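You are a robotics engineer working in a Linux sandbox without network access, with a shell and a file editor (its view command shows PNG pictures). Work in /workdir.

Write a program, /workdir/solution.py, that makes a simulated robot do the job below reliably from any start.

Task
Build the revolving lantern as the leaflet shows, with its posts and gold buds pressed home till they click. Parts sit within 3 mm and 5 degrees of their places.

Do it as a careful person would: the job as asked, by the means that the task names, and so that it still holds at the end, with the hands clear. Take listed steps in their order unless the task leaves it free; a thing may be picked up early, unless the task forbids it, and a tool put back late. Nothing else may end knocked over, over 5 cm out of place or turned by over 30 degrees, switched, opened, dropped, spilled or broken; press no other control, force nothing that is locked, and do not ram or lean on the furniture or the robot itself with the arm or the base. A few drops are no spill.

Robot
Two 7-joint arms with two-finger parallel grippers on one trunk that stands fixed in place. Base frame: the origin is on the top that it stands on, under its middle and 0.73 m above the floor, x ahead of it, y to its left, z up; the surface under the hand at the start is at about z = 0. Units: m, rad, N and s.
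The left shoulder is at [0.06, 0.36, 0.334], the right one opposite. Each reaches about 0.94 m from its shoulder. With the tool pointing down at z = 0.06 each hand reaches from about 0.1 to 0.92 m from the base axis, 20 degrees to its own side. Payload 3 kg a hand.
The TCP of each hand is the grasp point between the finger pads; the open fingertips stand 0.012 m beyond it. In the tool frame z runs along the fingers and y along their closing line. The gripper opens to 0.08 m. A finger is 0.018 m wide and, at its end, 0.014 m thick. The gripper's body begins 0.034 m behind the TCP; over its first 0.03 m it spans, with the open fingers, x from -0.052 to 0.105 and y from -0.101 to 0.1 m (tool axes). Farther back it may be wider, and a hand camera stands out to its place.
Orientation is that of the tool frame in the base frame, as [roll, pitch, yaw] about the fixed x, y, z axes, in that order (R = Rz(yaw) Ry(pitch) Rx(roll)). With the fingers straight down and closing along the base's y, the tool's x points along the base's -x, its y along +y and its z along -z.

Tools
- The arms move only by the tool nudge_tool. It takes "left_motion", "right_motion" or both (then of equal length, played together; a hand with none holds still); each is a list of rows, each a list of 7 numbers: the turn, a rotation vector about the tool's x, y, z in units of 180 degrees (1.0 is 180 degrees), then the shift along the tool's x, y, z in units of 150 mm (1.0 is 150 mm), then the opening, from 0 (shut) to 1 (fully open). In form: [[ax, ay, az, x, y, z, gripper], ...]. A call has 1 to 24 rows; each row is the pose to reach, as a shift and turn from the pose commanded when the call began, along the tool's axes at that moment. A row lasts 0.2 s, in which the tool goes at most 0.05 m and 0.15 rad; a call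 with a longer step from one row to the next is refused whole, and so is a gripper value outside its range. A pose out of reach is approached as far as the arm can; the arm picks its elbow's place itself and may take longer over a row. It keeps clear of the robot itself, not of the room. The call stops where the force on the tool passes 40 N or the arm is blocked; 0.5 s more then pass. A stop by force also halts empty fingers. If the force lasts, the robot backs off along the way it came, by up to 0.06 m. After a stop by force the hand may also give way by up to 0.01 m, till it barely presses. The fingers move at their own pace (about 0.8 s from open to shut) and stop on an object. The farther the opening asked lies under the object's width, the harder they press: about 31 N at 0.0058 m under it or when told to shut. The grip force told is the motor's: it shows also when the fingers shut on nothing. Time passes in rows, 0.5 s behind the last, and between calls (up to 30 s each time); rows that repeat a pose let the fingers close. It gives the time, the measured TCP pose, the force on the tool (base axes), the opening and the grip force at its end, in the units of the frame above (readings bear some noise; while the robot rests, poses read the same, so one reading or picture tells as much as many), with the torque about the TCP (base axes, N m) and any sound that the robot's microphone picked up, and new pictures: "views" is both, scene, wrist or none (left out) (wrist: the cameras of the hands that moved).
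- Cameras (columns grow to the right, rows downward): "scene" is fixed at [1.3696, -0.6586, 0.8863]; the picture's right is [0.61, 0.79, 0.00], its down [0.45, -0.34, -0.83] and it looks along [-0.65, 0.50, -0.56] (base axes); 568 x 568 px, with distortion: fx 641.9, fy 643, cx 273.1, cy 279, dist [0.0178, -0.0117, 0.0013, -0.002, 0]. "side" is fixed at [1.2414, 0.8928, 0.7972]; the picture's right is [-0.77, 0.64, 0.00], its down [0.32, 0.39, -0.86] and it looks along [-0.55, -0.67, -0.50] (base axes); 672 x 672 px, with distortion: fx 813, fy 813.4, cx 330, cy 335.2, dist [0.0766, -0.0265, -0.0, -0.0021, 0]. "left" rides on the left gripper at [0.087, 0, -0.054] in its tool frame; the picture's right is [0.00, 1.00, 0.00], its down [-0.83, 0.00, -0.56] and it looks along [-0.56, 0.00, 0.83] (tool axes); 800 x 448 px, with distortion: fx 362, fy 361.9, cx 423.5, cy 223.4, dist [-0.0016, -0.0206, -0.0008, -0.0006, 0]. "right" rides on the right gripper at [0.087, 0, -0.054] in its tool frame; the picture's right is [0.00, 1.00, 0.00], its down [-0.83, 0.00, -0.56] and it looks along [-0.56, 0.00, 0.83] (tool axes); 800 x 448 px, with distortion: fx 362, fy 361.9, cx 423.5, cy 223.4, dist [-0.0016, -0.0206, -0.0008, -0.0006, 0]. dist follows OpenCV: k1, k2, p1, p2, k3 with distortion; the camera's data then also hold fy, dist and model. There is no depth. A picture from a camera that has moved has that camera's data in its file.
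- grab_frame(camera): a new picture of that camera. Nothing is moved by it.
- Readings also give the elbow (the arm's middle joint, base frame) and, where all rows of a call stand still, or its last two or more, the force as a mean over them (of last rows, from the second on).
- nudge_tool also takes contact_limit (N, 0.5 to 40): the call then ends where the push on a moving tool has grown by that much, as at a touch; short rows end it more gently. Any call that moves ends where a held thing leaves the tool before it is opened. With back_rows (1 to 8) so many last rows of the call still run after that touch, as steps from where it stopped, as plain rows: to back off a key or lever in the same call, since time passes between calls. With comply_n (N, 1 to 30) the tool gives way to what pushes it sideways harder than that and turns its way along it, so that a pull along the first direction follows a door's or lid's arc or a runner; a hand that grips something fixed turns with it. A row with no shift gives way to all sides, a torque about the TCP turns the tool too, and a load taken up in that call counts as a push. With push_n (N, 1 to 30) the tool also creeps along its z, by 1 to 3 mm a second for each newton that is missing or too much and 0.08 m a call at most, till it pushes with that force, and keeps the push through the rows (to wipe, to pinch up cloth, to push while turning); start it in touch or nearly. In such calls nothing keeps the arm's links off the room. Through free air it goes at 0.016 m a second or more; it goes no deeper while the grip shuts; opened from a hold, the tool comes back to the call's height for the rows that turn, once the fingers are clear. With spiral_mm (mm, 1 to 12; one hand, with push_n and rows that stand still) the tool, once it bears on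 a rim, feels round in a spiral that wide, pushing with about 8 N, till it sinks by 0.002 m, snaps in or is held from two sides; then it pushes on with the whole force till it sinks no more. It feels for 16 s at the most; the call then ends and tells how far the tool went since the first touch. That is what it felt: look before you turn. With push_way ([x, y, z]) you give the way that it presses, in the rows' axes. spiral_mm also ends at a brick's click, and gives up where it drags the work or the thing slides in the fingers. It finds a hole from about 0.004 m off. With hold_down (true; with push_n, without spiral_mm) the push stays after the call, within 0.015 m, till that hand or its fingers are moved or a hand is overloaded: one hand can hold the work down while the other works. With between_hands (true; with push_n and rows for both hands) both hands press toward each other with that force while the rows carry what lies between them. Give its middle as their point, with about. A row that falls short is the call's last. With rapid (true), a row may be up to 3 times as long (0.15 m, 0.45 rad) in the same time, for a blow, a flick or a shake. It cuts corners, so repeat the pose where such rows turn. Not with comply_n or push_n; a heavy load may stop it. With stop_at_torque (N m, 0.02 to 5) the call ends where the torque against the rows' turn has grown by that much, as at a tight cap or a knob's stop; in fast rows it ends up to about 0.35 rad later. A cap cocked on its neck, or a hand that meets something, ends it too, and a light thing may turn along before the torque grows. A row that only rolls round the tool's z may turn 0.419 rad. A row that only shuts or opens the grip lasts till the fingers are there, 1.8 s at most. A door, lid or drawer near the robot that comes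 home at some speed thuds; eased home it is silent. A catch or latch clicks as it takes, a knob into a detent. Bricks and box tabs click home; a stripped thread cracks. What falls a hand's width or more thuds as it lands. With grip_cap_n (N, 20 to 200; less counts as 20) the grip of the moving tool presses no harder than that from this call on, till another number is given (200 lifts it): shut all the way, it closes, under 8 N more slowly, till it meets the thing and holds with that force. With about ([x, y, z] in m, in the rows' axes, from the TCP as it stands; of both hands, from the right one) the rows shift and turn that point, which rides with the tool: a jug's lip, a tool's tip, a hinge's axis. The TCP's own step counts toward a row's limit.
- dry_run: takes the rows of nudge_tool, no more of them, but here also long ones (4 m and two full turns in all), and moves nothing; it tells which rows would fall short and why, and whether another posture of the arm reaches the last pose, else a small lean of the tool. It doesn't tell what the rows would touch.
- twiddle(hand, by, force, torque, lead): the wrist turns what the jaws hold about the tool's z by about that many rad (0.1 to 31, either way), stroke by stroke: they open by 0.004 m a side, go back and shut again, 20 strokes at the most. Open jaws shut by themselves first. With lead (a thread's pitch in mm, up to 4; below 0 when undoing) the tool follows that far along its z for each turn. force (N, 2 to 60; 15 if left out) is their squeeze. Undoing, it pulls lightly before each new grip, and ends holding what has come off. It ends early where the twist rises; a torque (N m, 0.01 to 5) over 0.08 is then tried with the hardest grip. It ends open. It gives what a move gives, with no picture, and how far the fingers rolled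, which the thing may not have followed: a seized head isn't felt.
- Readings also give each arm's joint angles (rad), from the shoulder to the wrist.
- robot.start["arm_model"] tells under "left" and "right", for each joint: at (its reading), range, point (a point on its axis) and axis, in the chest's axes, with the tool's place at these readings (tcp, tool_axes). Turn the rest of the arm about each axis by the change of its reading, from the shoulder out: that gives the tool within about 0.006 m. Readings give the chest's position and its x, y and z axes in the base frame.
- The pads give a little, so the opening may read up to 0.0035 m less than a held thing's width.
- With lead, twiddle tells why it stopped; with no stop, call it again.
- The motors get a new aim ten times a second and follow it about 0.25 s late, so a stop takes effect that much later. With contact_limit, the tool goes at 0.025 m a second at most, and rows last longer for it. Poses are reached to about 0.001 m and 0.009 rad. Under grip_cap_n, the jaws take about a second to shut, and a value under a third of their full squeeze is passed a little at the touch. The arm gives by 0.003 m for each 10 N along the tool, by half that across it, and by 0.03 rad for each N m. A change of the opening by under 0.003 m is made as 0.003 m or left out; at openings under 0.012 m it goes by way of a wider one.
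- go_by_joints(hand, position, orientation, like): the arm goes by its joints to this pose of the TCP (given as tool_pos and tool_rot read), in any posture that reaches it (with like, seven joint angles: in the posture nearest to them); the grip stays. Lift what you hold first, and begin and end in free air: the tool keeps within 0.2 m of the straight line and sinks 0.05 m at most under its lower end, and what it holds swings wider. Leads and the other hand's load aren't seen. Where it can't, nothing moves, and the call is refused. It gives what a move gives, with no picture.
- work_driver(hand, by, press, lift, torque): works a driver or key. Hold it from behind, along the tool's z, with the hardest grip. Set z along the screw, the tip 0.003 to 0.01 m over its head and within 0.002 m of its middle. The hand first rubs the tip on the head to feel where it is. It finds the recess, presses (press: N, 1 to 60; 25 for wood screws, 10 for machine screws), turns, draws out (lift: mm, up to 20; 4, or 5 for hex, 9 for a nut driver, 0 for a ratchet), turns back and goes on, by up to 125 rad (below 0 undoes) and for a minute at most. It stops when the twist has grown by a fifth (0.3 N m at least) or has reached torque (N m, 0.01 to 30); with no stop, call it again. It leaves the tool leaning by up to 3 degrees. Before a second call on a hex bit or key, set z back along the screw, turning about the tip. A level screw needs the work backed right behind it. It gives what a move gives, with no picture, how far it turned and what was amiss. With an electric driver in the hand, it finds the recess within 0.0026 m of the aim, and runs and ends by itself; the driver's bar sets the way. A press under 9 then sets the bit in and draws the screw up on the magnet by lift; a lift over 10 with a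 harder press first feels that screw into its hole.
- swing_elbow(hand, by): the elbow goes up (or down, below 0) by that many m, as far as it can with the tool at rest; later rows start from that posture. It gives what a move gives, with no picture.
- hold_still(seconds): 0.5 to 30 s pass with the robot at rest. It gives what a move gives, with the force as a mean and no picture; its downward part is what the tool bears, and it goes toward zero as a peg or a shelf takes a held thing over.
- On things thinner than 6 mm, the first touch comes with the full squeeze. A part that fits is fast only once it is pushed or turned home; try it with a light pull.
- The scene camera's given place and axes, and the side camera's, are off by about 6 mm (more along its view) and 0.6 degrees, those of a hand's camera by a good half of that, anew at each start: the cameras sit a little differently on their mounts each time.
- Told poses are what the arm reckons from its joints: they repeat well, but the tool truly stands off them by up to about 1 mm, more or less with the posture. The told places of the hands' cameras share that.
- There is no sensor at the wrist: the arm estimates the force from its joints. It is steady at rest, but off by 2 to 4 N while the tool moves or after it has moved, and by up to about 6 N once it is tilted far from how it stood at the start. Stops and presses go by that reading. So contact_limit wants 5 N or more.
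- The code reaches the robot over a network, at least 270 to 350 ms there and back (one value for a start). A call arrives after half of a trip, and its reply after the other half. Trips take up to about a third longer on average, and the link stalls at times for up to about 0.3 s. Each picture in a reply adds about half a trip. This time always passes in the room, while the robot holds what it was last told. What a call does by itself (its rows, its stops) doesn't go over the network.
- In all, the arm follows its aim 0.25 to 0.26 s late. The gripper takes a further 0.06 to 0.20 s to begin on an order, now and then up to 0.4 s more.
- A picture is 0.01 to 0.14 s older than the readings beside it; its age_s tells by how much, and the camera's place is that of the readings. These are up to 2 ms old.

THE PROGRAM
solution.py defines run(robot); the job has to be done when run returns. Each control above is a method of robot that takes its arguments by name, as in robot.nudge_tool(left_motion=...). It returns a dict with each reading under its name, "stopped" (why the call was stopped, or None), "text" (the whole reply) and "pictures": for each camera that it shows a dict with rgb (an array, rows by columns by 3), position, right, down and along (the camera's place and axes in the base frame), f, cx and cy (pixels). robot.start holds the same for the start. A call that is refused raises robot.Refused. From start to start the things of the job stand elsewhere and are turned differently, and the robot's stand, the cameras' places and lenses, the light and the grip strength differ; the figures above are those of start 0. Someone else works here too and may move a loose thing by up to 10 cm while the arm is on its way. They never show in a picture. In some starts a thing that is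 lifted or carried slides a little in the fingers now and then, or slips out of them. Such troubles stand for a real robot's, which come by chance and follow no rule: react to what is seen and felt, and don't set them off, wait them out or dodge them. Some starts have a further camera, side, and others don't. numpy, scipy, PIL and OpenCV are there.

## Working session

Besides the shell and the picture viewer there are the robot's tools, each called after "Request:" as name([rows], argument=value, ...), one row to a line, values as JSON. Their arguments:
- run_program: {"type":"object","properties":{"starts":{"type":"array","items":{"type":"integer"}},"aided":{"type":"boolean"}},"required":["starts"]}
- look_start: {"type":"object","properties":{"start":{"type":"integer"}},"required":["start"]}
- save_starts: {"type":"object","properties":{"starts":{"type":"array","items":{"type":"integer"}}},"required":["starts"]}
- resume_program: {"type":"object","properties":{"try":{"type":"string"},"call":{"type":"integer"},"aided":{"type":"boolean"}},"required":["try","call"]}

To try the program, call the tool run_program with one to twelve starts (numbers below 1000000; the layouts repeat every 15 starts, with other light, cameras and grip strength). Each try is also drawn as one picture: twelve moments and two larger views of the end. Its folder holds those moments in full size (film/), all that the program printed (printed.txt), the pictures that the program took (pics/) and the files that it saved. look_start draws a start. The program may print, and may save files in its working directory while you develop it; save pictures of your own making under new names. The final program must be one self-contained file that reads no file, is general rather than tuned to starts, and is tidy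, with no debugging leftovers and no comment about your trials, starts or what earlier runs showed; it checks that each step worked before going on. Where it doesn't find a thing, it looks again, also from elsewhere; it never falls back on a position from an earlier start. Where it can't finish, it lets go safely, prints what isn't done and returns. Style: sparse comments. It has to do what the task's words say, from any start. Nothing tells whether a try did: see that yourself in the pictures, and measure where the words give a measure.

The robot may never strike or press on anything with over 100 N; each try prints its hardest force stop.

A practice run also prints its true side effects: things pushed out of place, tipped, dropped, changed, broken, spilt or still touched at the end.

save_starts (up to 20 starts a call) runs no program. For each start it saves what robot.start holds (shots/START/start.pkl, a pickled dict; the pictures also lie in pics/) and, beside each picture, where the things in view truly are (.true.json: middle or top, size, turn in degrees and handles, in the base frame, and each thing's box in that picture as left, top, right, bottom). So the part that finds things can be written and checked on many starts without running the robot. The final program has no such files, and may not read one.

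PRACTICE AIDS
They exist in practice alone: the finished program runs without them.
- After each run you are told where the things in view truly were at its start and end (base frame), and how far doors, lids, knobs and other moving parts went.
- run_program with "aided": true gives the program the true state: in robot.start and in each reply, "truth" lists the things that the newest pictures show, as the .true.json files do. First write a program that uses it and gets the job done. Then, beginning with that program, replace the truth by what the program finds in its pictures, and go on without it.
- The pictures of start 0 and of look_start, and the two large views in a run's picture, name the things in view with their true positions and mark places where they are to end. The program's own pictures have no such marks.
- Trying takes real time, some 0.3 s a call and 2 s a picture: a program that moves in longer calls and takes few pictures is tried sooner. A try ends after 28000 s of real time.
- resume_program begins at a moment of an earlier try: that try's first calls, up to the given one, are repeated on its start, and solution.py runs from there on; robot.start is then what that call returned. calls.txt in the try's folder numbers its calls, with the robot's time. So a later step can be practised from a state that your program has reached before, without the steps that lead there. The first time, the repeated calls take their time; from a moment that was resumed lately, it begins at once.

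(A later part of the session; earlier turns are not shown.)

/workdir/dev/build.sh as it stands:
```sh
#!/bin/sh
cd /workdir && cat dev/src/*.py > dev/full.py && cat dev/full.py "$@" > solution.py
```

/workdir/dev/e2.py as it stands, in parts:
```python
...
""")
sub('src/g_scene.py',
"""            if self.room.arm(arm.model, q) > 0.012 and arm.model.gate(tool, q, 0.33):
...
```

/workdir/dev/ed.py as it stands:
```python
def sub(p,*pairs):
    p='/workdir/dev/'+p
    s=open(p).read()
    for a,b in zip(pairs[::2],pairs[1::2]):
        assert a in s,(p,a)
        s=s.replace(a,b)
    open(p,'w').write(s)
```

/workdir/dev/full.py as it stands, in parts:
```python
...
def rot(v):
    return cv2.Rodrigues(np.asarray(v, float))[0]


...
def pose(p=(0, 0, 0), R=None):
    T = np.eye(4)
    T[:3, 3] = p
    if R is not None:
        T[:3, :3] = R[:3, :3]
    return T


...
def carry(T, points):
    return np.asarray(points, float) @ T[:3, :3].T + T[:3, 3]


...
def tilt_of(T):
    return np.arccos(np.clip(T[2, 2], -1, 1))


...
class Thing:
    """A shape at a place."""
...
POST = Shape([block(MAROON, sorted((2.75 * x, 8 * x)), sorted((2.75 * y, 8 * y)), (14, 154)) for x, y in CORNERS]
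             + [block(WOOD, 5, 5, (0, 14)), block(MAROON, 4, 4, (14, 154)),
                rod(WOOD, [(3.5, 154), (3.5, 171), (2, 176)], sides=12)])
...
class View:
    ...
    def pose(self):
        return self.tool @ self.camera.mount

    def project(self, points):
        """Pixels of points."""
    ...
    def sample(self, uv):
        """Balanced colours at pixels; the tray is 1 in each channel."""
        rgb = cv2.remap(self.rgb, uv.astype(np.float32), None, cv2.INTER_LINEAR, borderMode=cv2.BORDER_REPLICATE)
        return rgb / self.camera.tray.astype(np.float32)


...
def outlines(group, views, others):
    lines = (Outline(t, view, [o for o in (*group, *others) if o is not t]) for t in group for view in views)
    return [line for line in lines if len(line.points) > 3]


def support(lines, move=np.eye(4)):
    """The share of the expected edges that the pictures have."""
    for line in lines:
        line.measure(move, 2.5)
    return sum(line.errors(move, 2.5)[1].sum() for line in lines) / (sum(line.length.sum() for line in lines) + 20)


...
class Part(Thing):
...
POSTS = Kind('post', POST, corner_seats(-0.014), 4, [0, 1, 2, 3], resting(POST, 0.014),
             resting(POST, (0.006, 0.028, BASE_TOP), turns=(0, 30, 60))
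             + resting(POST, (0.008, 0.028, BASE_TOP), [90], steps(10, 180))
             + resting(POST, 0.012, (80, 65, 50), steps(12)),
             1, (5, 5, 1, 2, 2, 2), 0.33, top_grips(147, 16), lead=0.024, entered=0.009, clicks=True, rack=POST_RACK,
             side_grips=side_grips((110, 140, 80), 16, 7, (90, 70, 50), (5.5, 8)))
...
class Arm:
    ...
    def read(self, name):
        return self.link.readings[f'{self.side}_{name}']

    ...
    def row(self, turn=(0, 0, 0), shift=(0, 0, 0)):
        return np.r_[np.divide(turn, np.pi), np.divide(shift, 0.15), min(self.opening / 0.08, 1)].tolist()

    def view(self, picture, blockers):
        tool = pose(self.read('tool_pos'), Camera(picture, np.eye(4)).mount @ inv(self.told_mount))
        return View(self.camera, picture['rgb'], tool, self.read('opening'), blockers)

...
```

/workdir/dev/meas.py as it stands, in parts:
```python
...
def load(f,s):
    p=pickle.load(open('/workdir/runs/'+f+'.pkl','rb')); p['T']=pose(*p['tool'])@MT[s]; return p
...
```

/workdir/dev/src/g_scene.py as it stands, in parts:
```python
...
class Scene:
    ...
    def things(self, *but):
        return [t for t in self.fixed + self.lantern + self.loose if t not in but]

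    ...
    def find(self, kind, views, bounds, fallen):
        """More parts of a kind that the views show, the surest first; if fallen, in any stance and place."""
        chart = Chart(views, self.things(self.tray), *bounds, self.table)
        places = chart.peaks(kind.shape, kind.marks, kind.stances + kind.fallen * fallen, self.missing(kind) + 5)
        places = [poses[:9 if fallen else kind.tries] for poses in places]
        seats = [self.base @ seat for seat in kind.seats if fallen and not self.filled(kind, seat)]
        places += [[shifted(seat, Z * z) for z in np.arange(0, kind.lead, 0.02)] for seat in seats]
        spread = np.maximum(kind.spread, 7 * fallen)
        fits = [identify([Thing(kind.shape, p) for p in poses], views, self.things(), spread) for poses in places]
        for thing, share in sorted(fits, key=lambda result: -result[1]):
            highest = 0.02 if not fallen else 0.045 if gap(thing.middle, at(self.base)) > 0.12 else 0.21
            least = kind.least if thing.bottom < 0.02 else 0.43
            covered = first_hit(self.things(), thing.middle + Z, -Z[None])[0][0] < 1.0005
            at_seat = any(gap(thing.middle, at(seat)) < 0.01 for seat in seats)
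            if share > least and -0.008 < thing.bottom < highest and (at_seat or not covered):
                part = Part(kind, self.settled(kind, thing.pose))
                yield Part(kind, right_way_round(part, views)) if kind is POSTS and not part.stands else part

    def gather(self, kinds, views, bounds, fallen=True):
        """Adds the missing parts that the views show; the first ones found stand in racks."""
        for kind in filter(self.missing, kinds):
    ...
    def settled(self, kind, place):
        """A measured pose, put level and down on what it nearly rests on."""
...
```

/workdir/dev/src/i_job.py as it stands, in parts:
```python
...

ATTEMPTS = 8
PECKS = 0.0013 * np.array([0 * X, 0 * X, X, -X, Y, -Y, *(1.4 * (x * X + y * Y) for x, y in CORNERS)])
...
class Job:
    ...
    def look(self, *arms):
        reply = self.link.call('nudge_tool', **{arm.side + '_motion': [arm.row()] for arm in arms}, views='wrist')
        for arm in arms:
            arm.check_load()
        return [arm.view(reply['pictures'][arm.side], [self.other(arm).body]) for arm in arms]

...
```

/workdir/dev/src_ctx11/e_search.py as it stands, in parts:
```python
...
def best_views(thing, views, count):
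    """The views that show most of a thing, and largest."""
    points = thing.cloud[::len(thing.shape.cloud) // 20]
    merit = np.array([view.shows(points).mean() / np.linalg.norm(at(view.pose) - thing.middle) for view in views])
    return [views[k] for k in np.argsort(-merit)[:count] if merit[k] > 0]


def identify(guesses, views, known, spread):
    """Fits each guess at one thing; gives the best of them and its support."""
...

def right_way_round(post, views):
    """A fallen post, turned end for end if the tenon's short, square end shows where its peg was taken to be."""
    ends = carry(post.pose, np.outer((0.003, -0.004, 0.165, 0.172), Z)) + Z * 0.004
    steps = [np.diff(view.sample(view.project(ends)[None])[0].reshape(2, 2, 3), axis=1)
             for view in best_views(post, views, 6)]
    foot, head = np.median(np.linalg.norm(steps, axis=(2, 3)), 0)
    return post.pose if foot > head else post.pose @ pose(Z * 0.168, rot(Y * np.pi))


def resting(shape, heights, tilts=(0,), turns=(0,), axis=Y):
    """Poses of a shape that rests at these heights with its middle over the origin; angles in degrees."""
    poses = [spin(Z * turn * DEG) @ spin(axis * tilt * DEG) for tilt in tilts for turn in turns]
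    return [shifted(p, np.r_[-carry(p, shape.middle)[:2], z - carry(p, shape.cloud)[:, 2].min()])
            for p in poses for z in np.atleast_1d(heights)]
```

View /tmp/o.png

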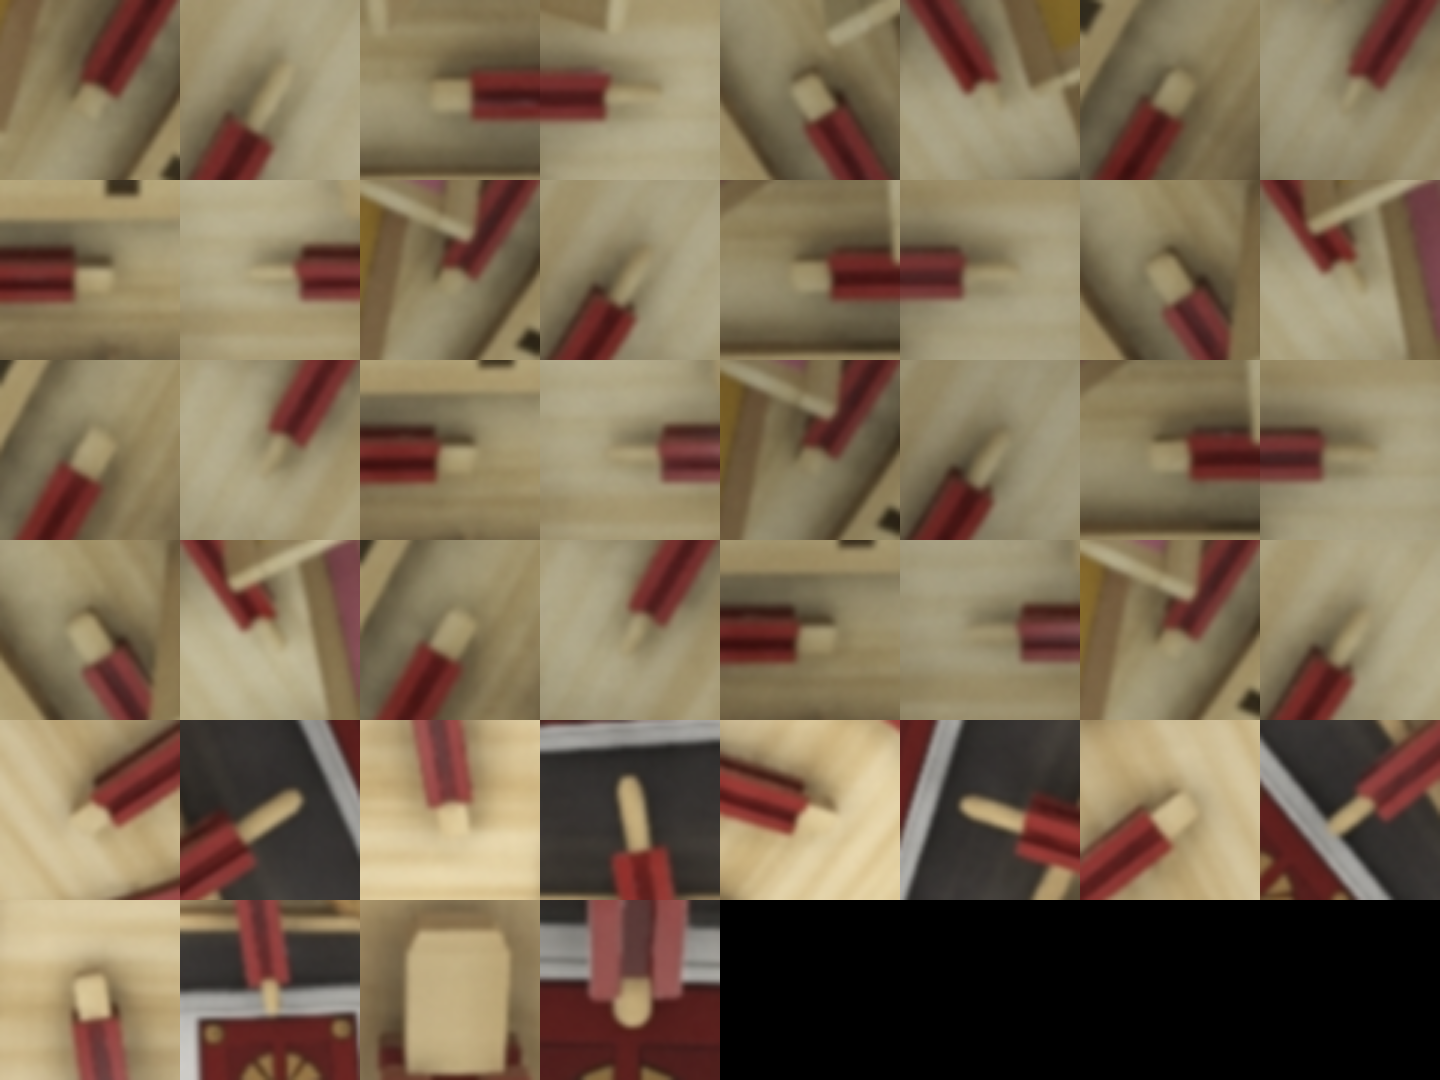

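```bash
cd /workdir/dev; cat > e1.py <<'E'
from ed import sub
s=open('src/e_search.py').read()
a=s.index('def right_way_round'); b=s.index('def resting')
sub('src/e_search.py',s[a:b],'''def right_way_round(post, views, known):
    """A fallen post, turned end for end if its outline and the short, square end of its tenon fit better so."""
    views, results = best_views(post, views, 6), []
    for turn in (pose(), pose(Z * 0.168, rot(Y * np.pi))):
        way, share = identify([Thing(POST, post.pose @ turn)], views, known, [2] * 6)
        end = carry(way.pose, np.outer((0.003, -0.004), Z)) + Z * 0.004
        steps = [np.diff(view.sample(view.project(end)[None]), axis=1) for view in views]
        results.append((share + 0.08 * np.median(np.linalg.norm(steps, axis=3)), way.pose))
    return max(results, key=lambda result: result[0])[1]


''')
sub('src/g_scene.py','''                part = Part(kind, self.settled(kind, thing.pose))
                yield Part(kind, right_way_round(part, views)) if kind is POSTS and not part.stands else part
''','''                part = Part(kind, self.settled(kind, thing.pose))
                if kind is POSTS and not part.stands:
                    part.pose = right_way_round(part, views, self.things())
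                yield part
''')
sub('src/i_job.py','ATTEMPTS = 8','ATTEMPTS = 12')
E
python3 e1.py; cat > t61.py <<'E'
from lk import *
FLIP=pose(Z*0.168,rot(Y*np.pi)); rng=np.random.default_rng(0)
for k,(run,L,P) in enumerate(pickle.load(open('/tmp/postcases2.pkl','rb'))):
    if k in (0,4,5): continue
    V=[]
    for n in L:
        sc,v,h,tr=look(run,n); V+=v
    others=[x for x in sc.things() if not (x.shape is POST and np.linalg.norm(x.middle-carry(P,Z*.088))<0.1 and tilt_of(x.pose)>.5)]
    r=''
    for W in [V[:5],V[:7],V]+[[V[i] for i in rng.choice(min(len(V),7),3,replace=False)] for _ in range(5)]:
        for F in (np.eye(4),FLIP):
            th,_=identify([Thing(POST,P@F)],W,others,[7]*6)
            Q=right_way_round(Part(POSTS,th.pose),W,others); r+='+' if Q[:3,2]@P[:3,2]>0 else '-'
        r+=' '
    print(run,r)
E
time python3 t61.py
```

```text
020_start1037 ++ ++ ++ ++ ++ ++ ++ ++ 
022_start1065 -+ ++ ++ -+ +- ++ ++ -- 
022_start1075 ++ ++ ++ ++ ++ ++ ++ ++ 
030_start1118 ++ ++ ++ ++ ++ ++ -- ++ 
030_start1123 ++ ++ ++ ++ ++ ++ ++ ++ 
031_start1133 ++ ++ ++ ++ ++ ++ ++ ++ 
031_start1133 -+ ++ ++ ++ ++ ++ ++ -+ 
031_start1133 ++ ++ ++ ++ ++ ++ ++ ++ 
031_start1133 ++ ++ ++ ++ ++ ++ ++ ++ 
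real	0m36.456s
user	0m35.467s
sys	0m0.188s
```

```bash
cd /workdir/dev; cat > t61.py <<'E'
from lk import *
FLIP=pose(Z*0.168,rot(Y*np.pi)); rng=np.random.default_rng(0); D=[]
def feats(post,views,known):
    views=best_views(post,views,6); out=[]
    for turn in (pose(),FLIP):
        w0=Thing(POST,post.pose@turn); way,share=identify([w0],views,known,[2]*6); row=[share,support(outlines([w0],views,known))]
        for w in (way,w0):
            end=carry(w.pose,np.outer((0.003,-0.004),Z))+Z*.004
            row.append(np.median(np.linalg.norm([np.diff(v.sample(v.project(end)[None]),axis=1) for v in views],axis=3)))
        # along the axis itself, where the peg would go on
        end=carry(w0.pose,np.outer((0.003,-0.004),Z))
        row.append(np.median(np.linalg.norm([np.diff(v.sample(v.project(end)[None]),axis=1) for v in views],axis=3)))
        out.append(row)
    return np.subtract(*out)
for k,(run,L,P) in enumerate(pickle.load(open('/tmp/postcases2.pkl','rb'))):
    if k in (0,4,5): continue
    V=[]
    for n in L:
        sc,v,h,tr=look(run,n); V+=v
    others=[x for x in sc.things() if not (x.shape is POST and np.linalg.norm(x.middle-carry(P,Z*.088))<0.1 and tilt_of(x.pose)>.5)]
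    for W in [V[:5],V[:7],V]+[[V[i] for i in rng.choice(min(len(V),7),4,replace=False)] for _ in range(6)]:
        for F,s in ((np.eye(4),1),(FLIP,-1)):
            th,_=identify([Thing(POST,P@F)],W,others,[7]*6)
            D.append(s*feats(Part(POSTS,th.pose),W,others))
D=np.array(D); print(len(D))
for a in (0,1):
  for b in (2,3,4):
    print(a,b,[(w,int((D[:,a]+w*D[:,b]<=0).sum()),round(float(np.percentile(D[:,a]+w*D[:,b],5)),3)) for w in (0,.03,.05,.08,.12,.2)])
E
time python3 t61.py
```

```text
162
0 2 [(0, 14, -0.004), (0.03, 4, 0.002), (0.05, 4, 0.007), (0.08, 3, 0.006), (0.12, 6, 0.003), (0.2, 22, -0.036)]
0 3 [(0, 14, -0.004), (0.03, 4, 0.002), (0.05, 4, 0.007), (0.08, 2, 0.008), (0.12, 2, 0.006), (0.2, 12, -0.021)]
0 4 [(0, 14, -0.004), (0.03, 5, 0.002), (0.05, 4, 0.005), (0.08, 1, 0.006), (0.12, 1, 0.01), (0.2, 0, 0.018)]
1 2 [(0, 5, 0.003), (0.03, 2, 0.007), (0.05, 2, 0.008), (0.08, 2, 0.006), (0.12, 8, 0.002), (0.2, 22, -0.047)]
1 3 [(0, 5, 0.003), (0.03, 1, 0.006), (0.05, 2, 0.008), (0.08, 2, 0.006), (0.12, 5, 0.004), (0.2, 17, -0.024)]
1 4 [(0, 5, 0.003), (0.03, 3, 0.007), (0.05, 1, 0.007), (0.08, 0, 0.009), (0.12, 1, 0.012), (0.2, 1, 0.012)]
real	0m51.041s
user	0m49.915s
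sys	0m0.124s
```

```bash
cd /workdir/dev; cat > e1.py <<'E'
from ed import sub
s=open('src/e_search.py').read()
a=s.index('def right_way_round'); b=s.index('def resting')
sub('src/e_search.py',s[a:b],'''def right_way_round(post, views, known):
    """A fallen post, turned end for end if its outline and the short, square end of its tenon fit better so."""
    views = best_views(post, views, 6)

    def merit(place):
        end = carry(place, np.outer((0.003, -0.004), Z))
        steps = np.linalg.norm([np.diff(view.sample(view.project(end)[None]), axis=1) for view in views], axis=3)
        return support(outlines([Thing(POST, place)], views, known)) + 0.1 * np.median(steps)

    return max(post.pose, post.pose @ pose(Z * 0.168, rot(Y * np.pi)), key=merit)


''')
E
python3 e1.py; cat src/h_arm.py; cat dbg.py | head -120
```

```text
# ---------------------------------------------------------------- the arms

FLOOR = 0.11          # an empty hand stays above any part that may have been moved
LOADED_FLOOR = 0.035  # a part is carried low


class Link:
    """The robot's controls, with the newest readings and whether a click was heard."""

    def __init__(self, robot):
        self.robot, self.readings, self.clicked = robot, robot.start, False

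    def call(self, control, **arguments):
        try:
            self.readings = getattr(self.robot, control)(**arguments)
        except self.robot.Refused as refusal:
            raise NoWay(f'{control} was refused: {refusal}') from None
        self.clicked |= bool(re.search('heard:.*(snap|click)', self.readings['text']))
        return self.readings


class Arm:
    """One arm, with the pose and opening that it was last told.

    load is the part that it holds, in the tool's frame; grasp and width are its pose and width as gripped."""

    def __init__(self, link, side):
        start = link.readings
        self.link, self.side, self.sign = link, side, 1 if side == 'left' else -1
        chest = pose(start['chest position'], np.array(start['chest axes']).T)
        self.model = Kinematics(start['arm_model'][side], chest)
        self.aim, self.opening = self.tool, 0.08
        self.load = self.grasp = self.width = None
        self.camera = Camera(start['pictures'][side], self.tool)
        self.told_mount = self.camera.mount

    def read(self, name):
        return self.link.readings[f'{self.side}_{name}']

    @property
    def tool(self):
        return pose(self.read('tool_pos'), Rotation.from_euler('xyz', self.read('tool_rot')).as_matrix())

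    @property
    def joints(self):
        return np.array(self.read('joint angles'))

    @property
    def empty(self):
        return self.read('opening') < 0.0015

    @property
    def held(self):
        return Part(self.load.kind, self.aim @ self.load.pose)

    @property
    def body(self):
        boxes = np.r_[HAND_BOXES, finger_boxes(self.read('opening'))]
        return Thing(Shape([brick(PLAIN, *b) for b in boxes], spacing=0.015, skin=0.02), self.tool)

    def row(self, turn=(0, 0, 0), shift=(0, 0, 0)):
        return np.r_[np.divide(turn, np.pi), np.divide(shift, 0.15), min(self.opening / 0.08, 1)].tolist()

    def view(self, picture, blockers):
        tool = pose(self.read('tool_pos'), Camera(picture, np.eye(4)).mount @ inv(self.told_mount))
        return View(self.camera, picture['rgb'], tool, self.read('opening'), blockers)

    def check_load(self):
        if self.load and self.read('opening') < max(self.width - 0.004, 0.0015):
            self.width = self.read('opening')
            raise Trouble(f'the {self.load.kind.name} has slipped' + ' out' * self.empty)

    def slide(self, target, step=0.012, limit=None, rest=0):
        """Moves in a straight line; with a limit, only till it touches. Tells whether it got there."""
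        start, move = self.aim, inv(self.aim) @ target
        turn, shift = rotvec(move), at(move)
        count = int(np.clip(np.ceil(max(np.linalg.norm(shift) / step, np.linalg.norm(turn) / 0.1)), 1, 24 - rest))
        shares = np.minimum(np.arange(1, count + rest + 1) / count, 1)
        options = {'contact_limit': limit} if limit else {}
        reply = self.link.call('nudge_tool', **{self.side + '_motion': [self.row(s * turn, s * shift) for s in shares]},
                               **options)
        self.aim = target
        if 'out of reach' in reply['text'] and np.linalg.norm(at(self.tool) - at(target)) > 0.004:
            self.aim = self.tool
            raise FellShort(f'the {self.side} arm fell short')
        if reply['stopped']:
            share = carry(inv(start), at(self.tool)) @ shift / max(shift @ shift, 1e-12)
            on_line = start @ pose(share * shift, rot(np.clip(share, 0, 1) * turn))
            self.aim = on_line if limit else self.tool
        self.check_load()
        if reply['stopped'] and not limit:
            raise Trouble(f'the {self.side} arm was stopped: {reply["stopped"]}')
        return not reply['stopped']

    def descend(self, target):
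        """Comes to the target from above, so that friction leaves the joints as it will on the way further down."""
        if at(self.aim)[2] < at(target)[2] + 0.008:
            self.slide(shifted(target, Z * 0.01))
        if not self.slide(target, step=0.004, limit=10) and at(self.tool)[2] > at(target)[2] + 0.002:
            self.slide(shifted(self.aim, Z * 0.03))
            raise Trouble(f'the {self.load.kind.name} touched too early')

    def grip(self, opening):
        self.opening = opening
        self.link.call('nudge_tool', **{self.side + '_motion': [self.row()]})

    def jump(self, target, q):
        reply = self.link.call('go_by_joints', hand=self.side, position=at(target).tolist(),
                               orientation=[float(angle) for angle in roll_pitch_yaw(target)], like=q.tolist())
        self.aim = self.tool if reply['stopped'] else target
        self.check_load()
        if reply['stopped']:
            raise Trouble(f'the {self.side} arm was stopped: {reply["stopped"]}')

    def straight(self, room, start, end, q):
        """Whether the straight move between two poses is clear, begun in the posture q."""
        move = inv(start) @ end
        tools = np.array([start @ pose(s * at(move), rot(s * rotvec(move))) for s in np.linspace(0.1, 1, 10)])
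        least = min(room.passage(self, start), room.passage(self, end), 0.015) - 0.001
        if any(room.passage(self, tool) < least for tool in tools):
            return False
        line, good = self.model.inverse(tools[4:], [q] * 6, relax=False)
        return good.all() and room.arm(self.model, line) > 0.004

    def gate(self, room, tool, q, level):
        """Where the hand gets to a level from a pose and posture by a clear, straight move; None if nowhere."""
        return next(((end, posture) for end, posture in self.model.gates(tool, q, level)
                     if gap(at(end), at(tool)) < 0.01 or self.straight(room, tool, end, q)), None)

    def routes(self, room, target, postures):
        """Yields clear ways to the target as poses with postures: one to rise to, then those of a joint move."""
        floor, starts = LOADED_FLOOR if self.load else FLOOR, {}
        for q in postures + [q for _, _, q in self.model.postures([target], self.joints)]:
            for level in np.arange(min(at(self.aim)[2], at(target)[2]), 0.55, 0.025):
                over = np.array([shifted(T, Z * max(level - at(T)[2], 0)) for T in (self.aim, target)])
                if min(room.passage(self, T, floor) for T in over) < 0.02 or room.arm(self.model, q) < 0.004:
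                    continue
                if level not in starts:
                    starts[level] = (self.gate(room, self.aim, self.joints, level)
                                     or (over[0], self.model.inverse(over[:1], [self.joints], relax=False)[0][0]))
                (start, first), (end, last) = starts[level], self.gate(room, target, q, level) or (None, q)
                line = np.linspace(first, last, 25)
                tools = self.model.forward(line)[0]
                if (end is not None and room.arm(self.model, line) > 0.015
                        and all(room.passage(self, T, floor) > 0.02 for T in tools)):
                    step = 24 // min(int(np.abs(last - first)[:6].max() / 1.1) + 1, 4)
                    yield [(start, first), *zip(tools[step:-1:step], line[step:-1:step]), (end, last)]

    def unfold(self, room):
        """Moves the hand away from the shoulder, for when the robot's own body bars the way up."""
        for turn, rise in itertools.product((0, 0.6, -0.6, 1.2, -1.2), (0.1, 0.05, 0.01)):
            end = shifted(self.aim, rot(Z * turn) @ self.model.outward(self.aim) * 0.07 + Z * rise)
            if self.straight(room, self.aim, end, self.joints):
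                with suppress(FellShort):
                    self.slide(end)
                    return

    def cross(self, room, target, postures):
        """Gets near the target by the joints; where the robot refuses one way or rises otherwise, by another."""
        refusals = 0
        for _ in range(5):
            route = next(itertools.islice(self.routes(room, target, postures), 2 * refusals, None), None)
            if not route:
                break
            (start, first), *legs = route
            try:
                if not np.allclose(self.aim, start, atol=1e-3):
                    self.slide(start, step=0.03)
                if np.abs(self.joints - first).max() < 0.3:
                    for tool, q in legs:
                        self.jump(tool, q)
                    return
            except FellShort:
                self.unfold(room)
            except NoWay:
                refusals += 1
        raise NoWay(f'the {self.side} arm has no clear way')

    def travel(self, room, target, like=None):
        """Goes to a pose, if possible in the posture that follows from a given one."""
        near = np.linalg.norm(at(target) - at(self.aim)) < 0.15 and angle_between(self.aim, target) < 0.6
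        postures = []
        if like is not None:
            (own, wanted), good = self.model.inverse(np.array([target, target]), [self.joints, like], relax=False)
            if good[1]:
                postures, near = [wanted], near and np.abs(own - wanted).max() < 0.2
        if not (near and self.straight(room, self.aim, target, self.joints)):
            self.cross(room, target, postures)
        if not np.allclose(self.aim, target, atol=2e-4):
            self.slide(target)


# ---- debug hooks
import time as _t, pickle as _pk
_LOG = open('log.txt', 'w')
_S = {'clock': 0, 'n': 0, 'truth': {}, 'views': 0}
np.set_printoptions(precision=1, suppress=True, linewidth=200)
def log(*a):
    print('%4d %6.1f %5.1f' % (_S['n'], _S['clock'], _t.process_time()), *a, file=_LOG, flush=True)
_call = Link.call
def _c(self, control, **k):
    try:
        r = _call(self, control, **k)
    except Trouble as t:
        log('   REFUSED', t); raise
    _S['clock'] = r.get('clock', 0); _S['n'] += 1
    if 'truth' in r and r['truth'] and r.get('pictures'): _S['truth'] = r['truth']
    side = k.get('hand') or ('left' if 'left_motion' in k else 'right')
    heard = re.findall('heard:[^\n]*', r['text'])
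    if r['stopped'] or heard or 'contact_limit' in k:
        log('     ', control, side, 'lim', k.get('contact_limit'), 'pos', np.array(r[side + '_tool_pos']) * 1e3, 'F', np.array(r[side + '_wrist_force']), 'open', r[side + '_opening'], (r['stopped'] or '')[:130], heard)
    return r
Link.call = _c
_H = {'post': .088, 'lamp': .056, 'drum': .0525, 'screen': .07, 'frame': .017, 'bud': .015, 'base': None}
def terr(name, P):
    key = next(k for k in _H if k in name)
    c = carry(P, Z * _H[key]) if _H[key] else at(P)
    T = [t for t in _S['truth'] if key in t['name']]
    if not T: return ''
    t = min(T, key=lambda t: np.linalg.norm(np.array(t['centre']) - c))
    return 'ERR %s tilt %.1f/%.1f' % ((c - t['centre']) * 1e3, tilt_of(P) / DEG, t.get('tilt', 0))
def _wrap(cls, name, before=None, after=None):
    f = getattr(cls, name)
    def g(self, *a, **k):
        if before: log(name, before(self, *a, **k))
        try:
            r = f(self, *a, **k)
        except Trouble as t:
            log('  !', name, t); raise
        if after: log(' ', name, '->', after(self, r, *a, **k))
        return r
    setattr(cls, name, g)
def _show(p): return '%s %s cost %.1f pick(%s y%.0f l%.0f) place(%s y%.0f l%.0f)' % (p.part.kind.name, p.arm.side, p.cost, at(p.pick) * 1e3, wrap(np.arctan2(-p.pick[0, 1], p.pick[1, 1])) / DEG, 180 - tilt_of(p.pick) / DEG, at(p.place) * 1e3, wrap(np.arctan2(-p.place[0, 1], p.place[1, 1])) / DEG, 180 - tilt_of(p.place) / DEG)
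_refit = refit
def refit(group, views, others, spread, pivot=None):
    r = _refit(group, views, others, spread, pivot)
    _S['fit'] = 'share %.2f moved %s %.1fdeg' % (r[1], (carry(r[0], group[0].middle) - group[0].middle) * 1e3, np.linalg.norm(rotvec(r[0])) / DEG)
    return r
_wrap(Job, 'survey', lambda s: '', lambda s, r: [(p.kind.name, np.round(p.middle * 1e3).astype(int).tolist(), round(tilt_of(p.pose) / DEG)) for p in s.scene.loose])
_wrap(Job, 'search', lambda s, k: [x.name for x in k], lambda s, r, k: [s.scene.missing(x) for x in k])
_wrap(Job, 'insert', lambda s, p, *a: _show(p), lambda s, r, p, *a: _S['fit'])
_wrap(Job, 'shift', lambda s, p: _show(p))
_wrap(Job, 'park', lambda s, a: a.side)
_wrap(Job, 'track_part', None, lambda s, r, p, v: _S['fit'] + ' ' + terr(p.kind.name, p.pose))
_wrap(Job, 'track_load', None, lambda s, r, a, v, *_: 'slip %s %s open %.1f ' % (at(a.load.pose @ inv(a.grasp)) * 1e3, rotvec(a.load.pose @ inv(a.grasp)) / DEG, a.read('opening') * 1e3) + terr(a.load.kind.name, r) + ' foot %s' % (at(inv(s.scene.base) @ r) * 1e3))
_wrap(Job, 'track_lantern', None, lambda s, r, *a: _S['fit'] + ' ' + terr('base', s.scene.base) + ' yaw %.2f' % (yaw_of(s.scene.base) / DEG))
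_wrap(Job, 'free_hands', lambda s: '')
_wrap(Arm, 'cross')
_wrap(Job, 'check_seated', None, lambda s, r, a, p, seat: _S['fit'] + ' off %s ' % (at(inv(s.scene.base @ seat) @ p.pose) * 1e3) + terr(p.kind.name, p.pose))
_look = Job.look
def _l(self, *arms):
    v = _look(self, *arms)
    _S['views'] += 1
    sc = self.scene
    shapes = [TRAY, LEAFLET, COUNTER, POST_RACK, SCREEN_RACK, BASE] + [k.shape for k in STEPS]
    d = dict(views=[(w.camera, w.rgb, w.tool, a.read('opening'), a.side, self.other(a).tool, self.other(a).read('opening')) for w, a in zip(v, arms)],
             table=sc.table, truth=_S['truth'], joints={a.side: a.joints for a in self.arms},
             loads={a.side: (shapes.index(a.load.shape), a.load.pose) for a in self.arms if a.load},
             **{k: [(shapes.index(t.shape), t.pose) for t in getattr(sc, k)] for k in ('fixed', 'lantern', 'loose')})
    d['views'] = [((c.mount, c.focus, c.centre, c.dist, c.size, c.tray), cv2.imencode('.png', im)[1], *r) for c, im, *r in d['views']]
    _pk.dump(d, open('look%04d.pkl' % _S['n'], 'wb'))
    return v
Job.look = _l
```

```bash
cd /workdir/dev; (timeout 570 python3 t17.py 0 3 6 8 10 > /tmp/a1.txt 2>&1 &) ; timeout 570 python3 t17.py 1 4 9 14 2 > /tmp/a2.txt 2>&1; sleep 20; cat /tmp/a1.txt /tmp/a2.txt | grep -E '==|FAIL|  t |Error'
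```

```text
== layout 1
  t 45.5
== layout 4
  t 77.6
== layout 9
  t 49.1
== layout 14
  t 36.7
== layout 2
  t 97.1
```

```bash
cd /workdir/dev; cat /tmp/a1.txt | grep -E '==|FAIL|  t |Error'; ps aux | grep t17 | head -3; cd /workdir; dev/build.sh dev/dbg.py; rm -rf dev/src_run032; cp -r dev/src dev/src_run032; python3 -c "import ast;ast.parse(open('solution.py').read())"; grep -nE '^.{121,}$' dev/full.py
```

```text
== layout 0
  t 65.0
== layout 3
  t 70.3
== layout 6
  t 68.2
== layout 8
  t 76.4
== layout 10
  t 71.5
agent    16495  0.0  0.0   4320  2644 ?        S    21:46   0:00 grep t17
```

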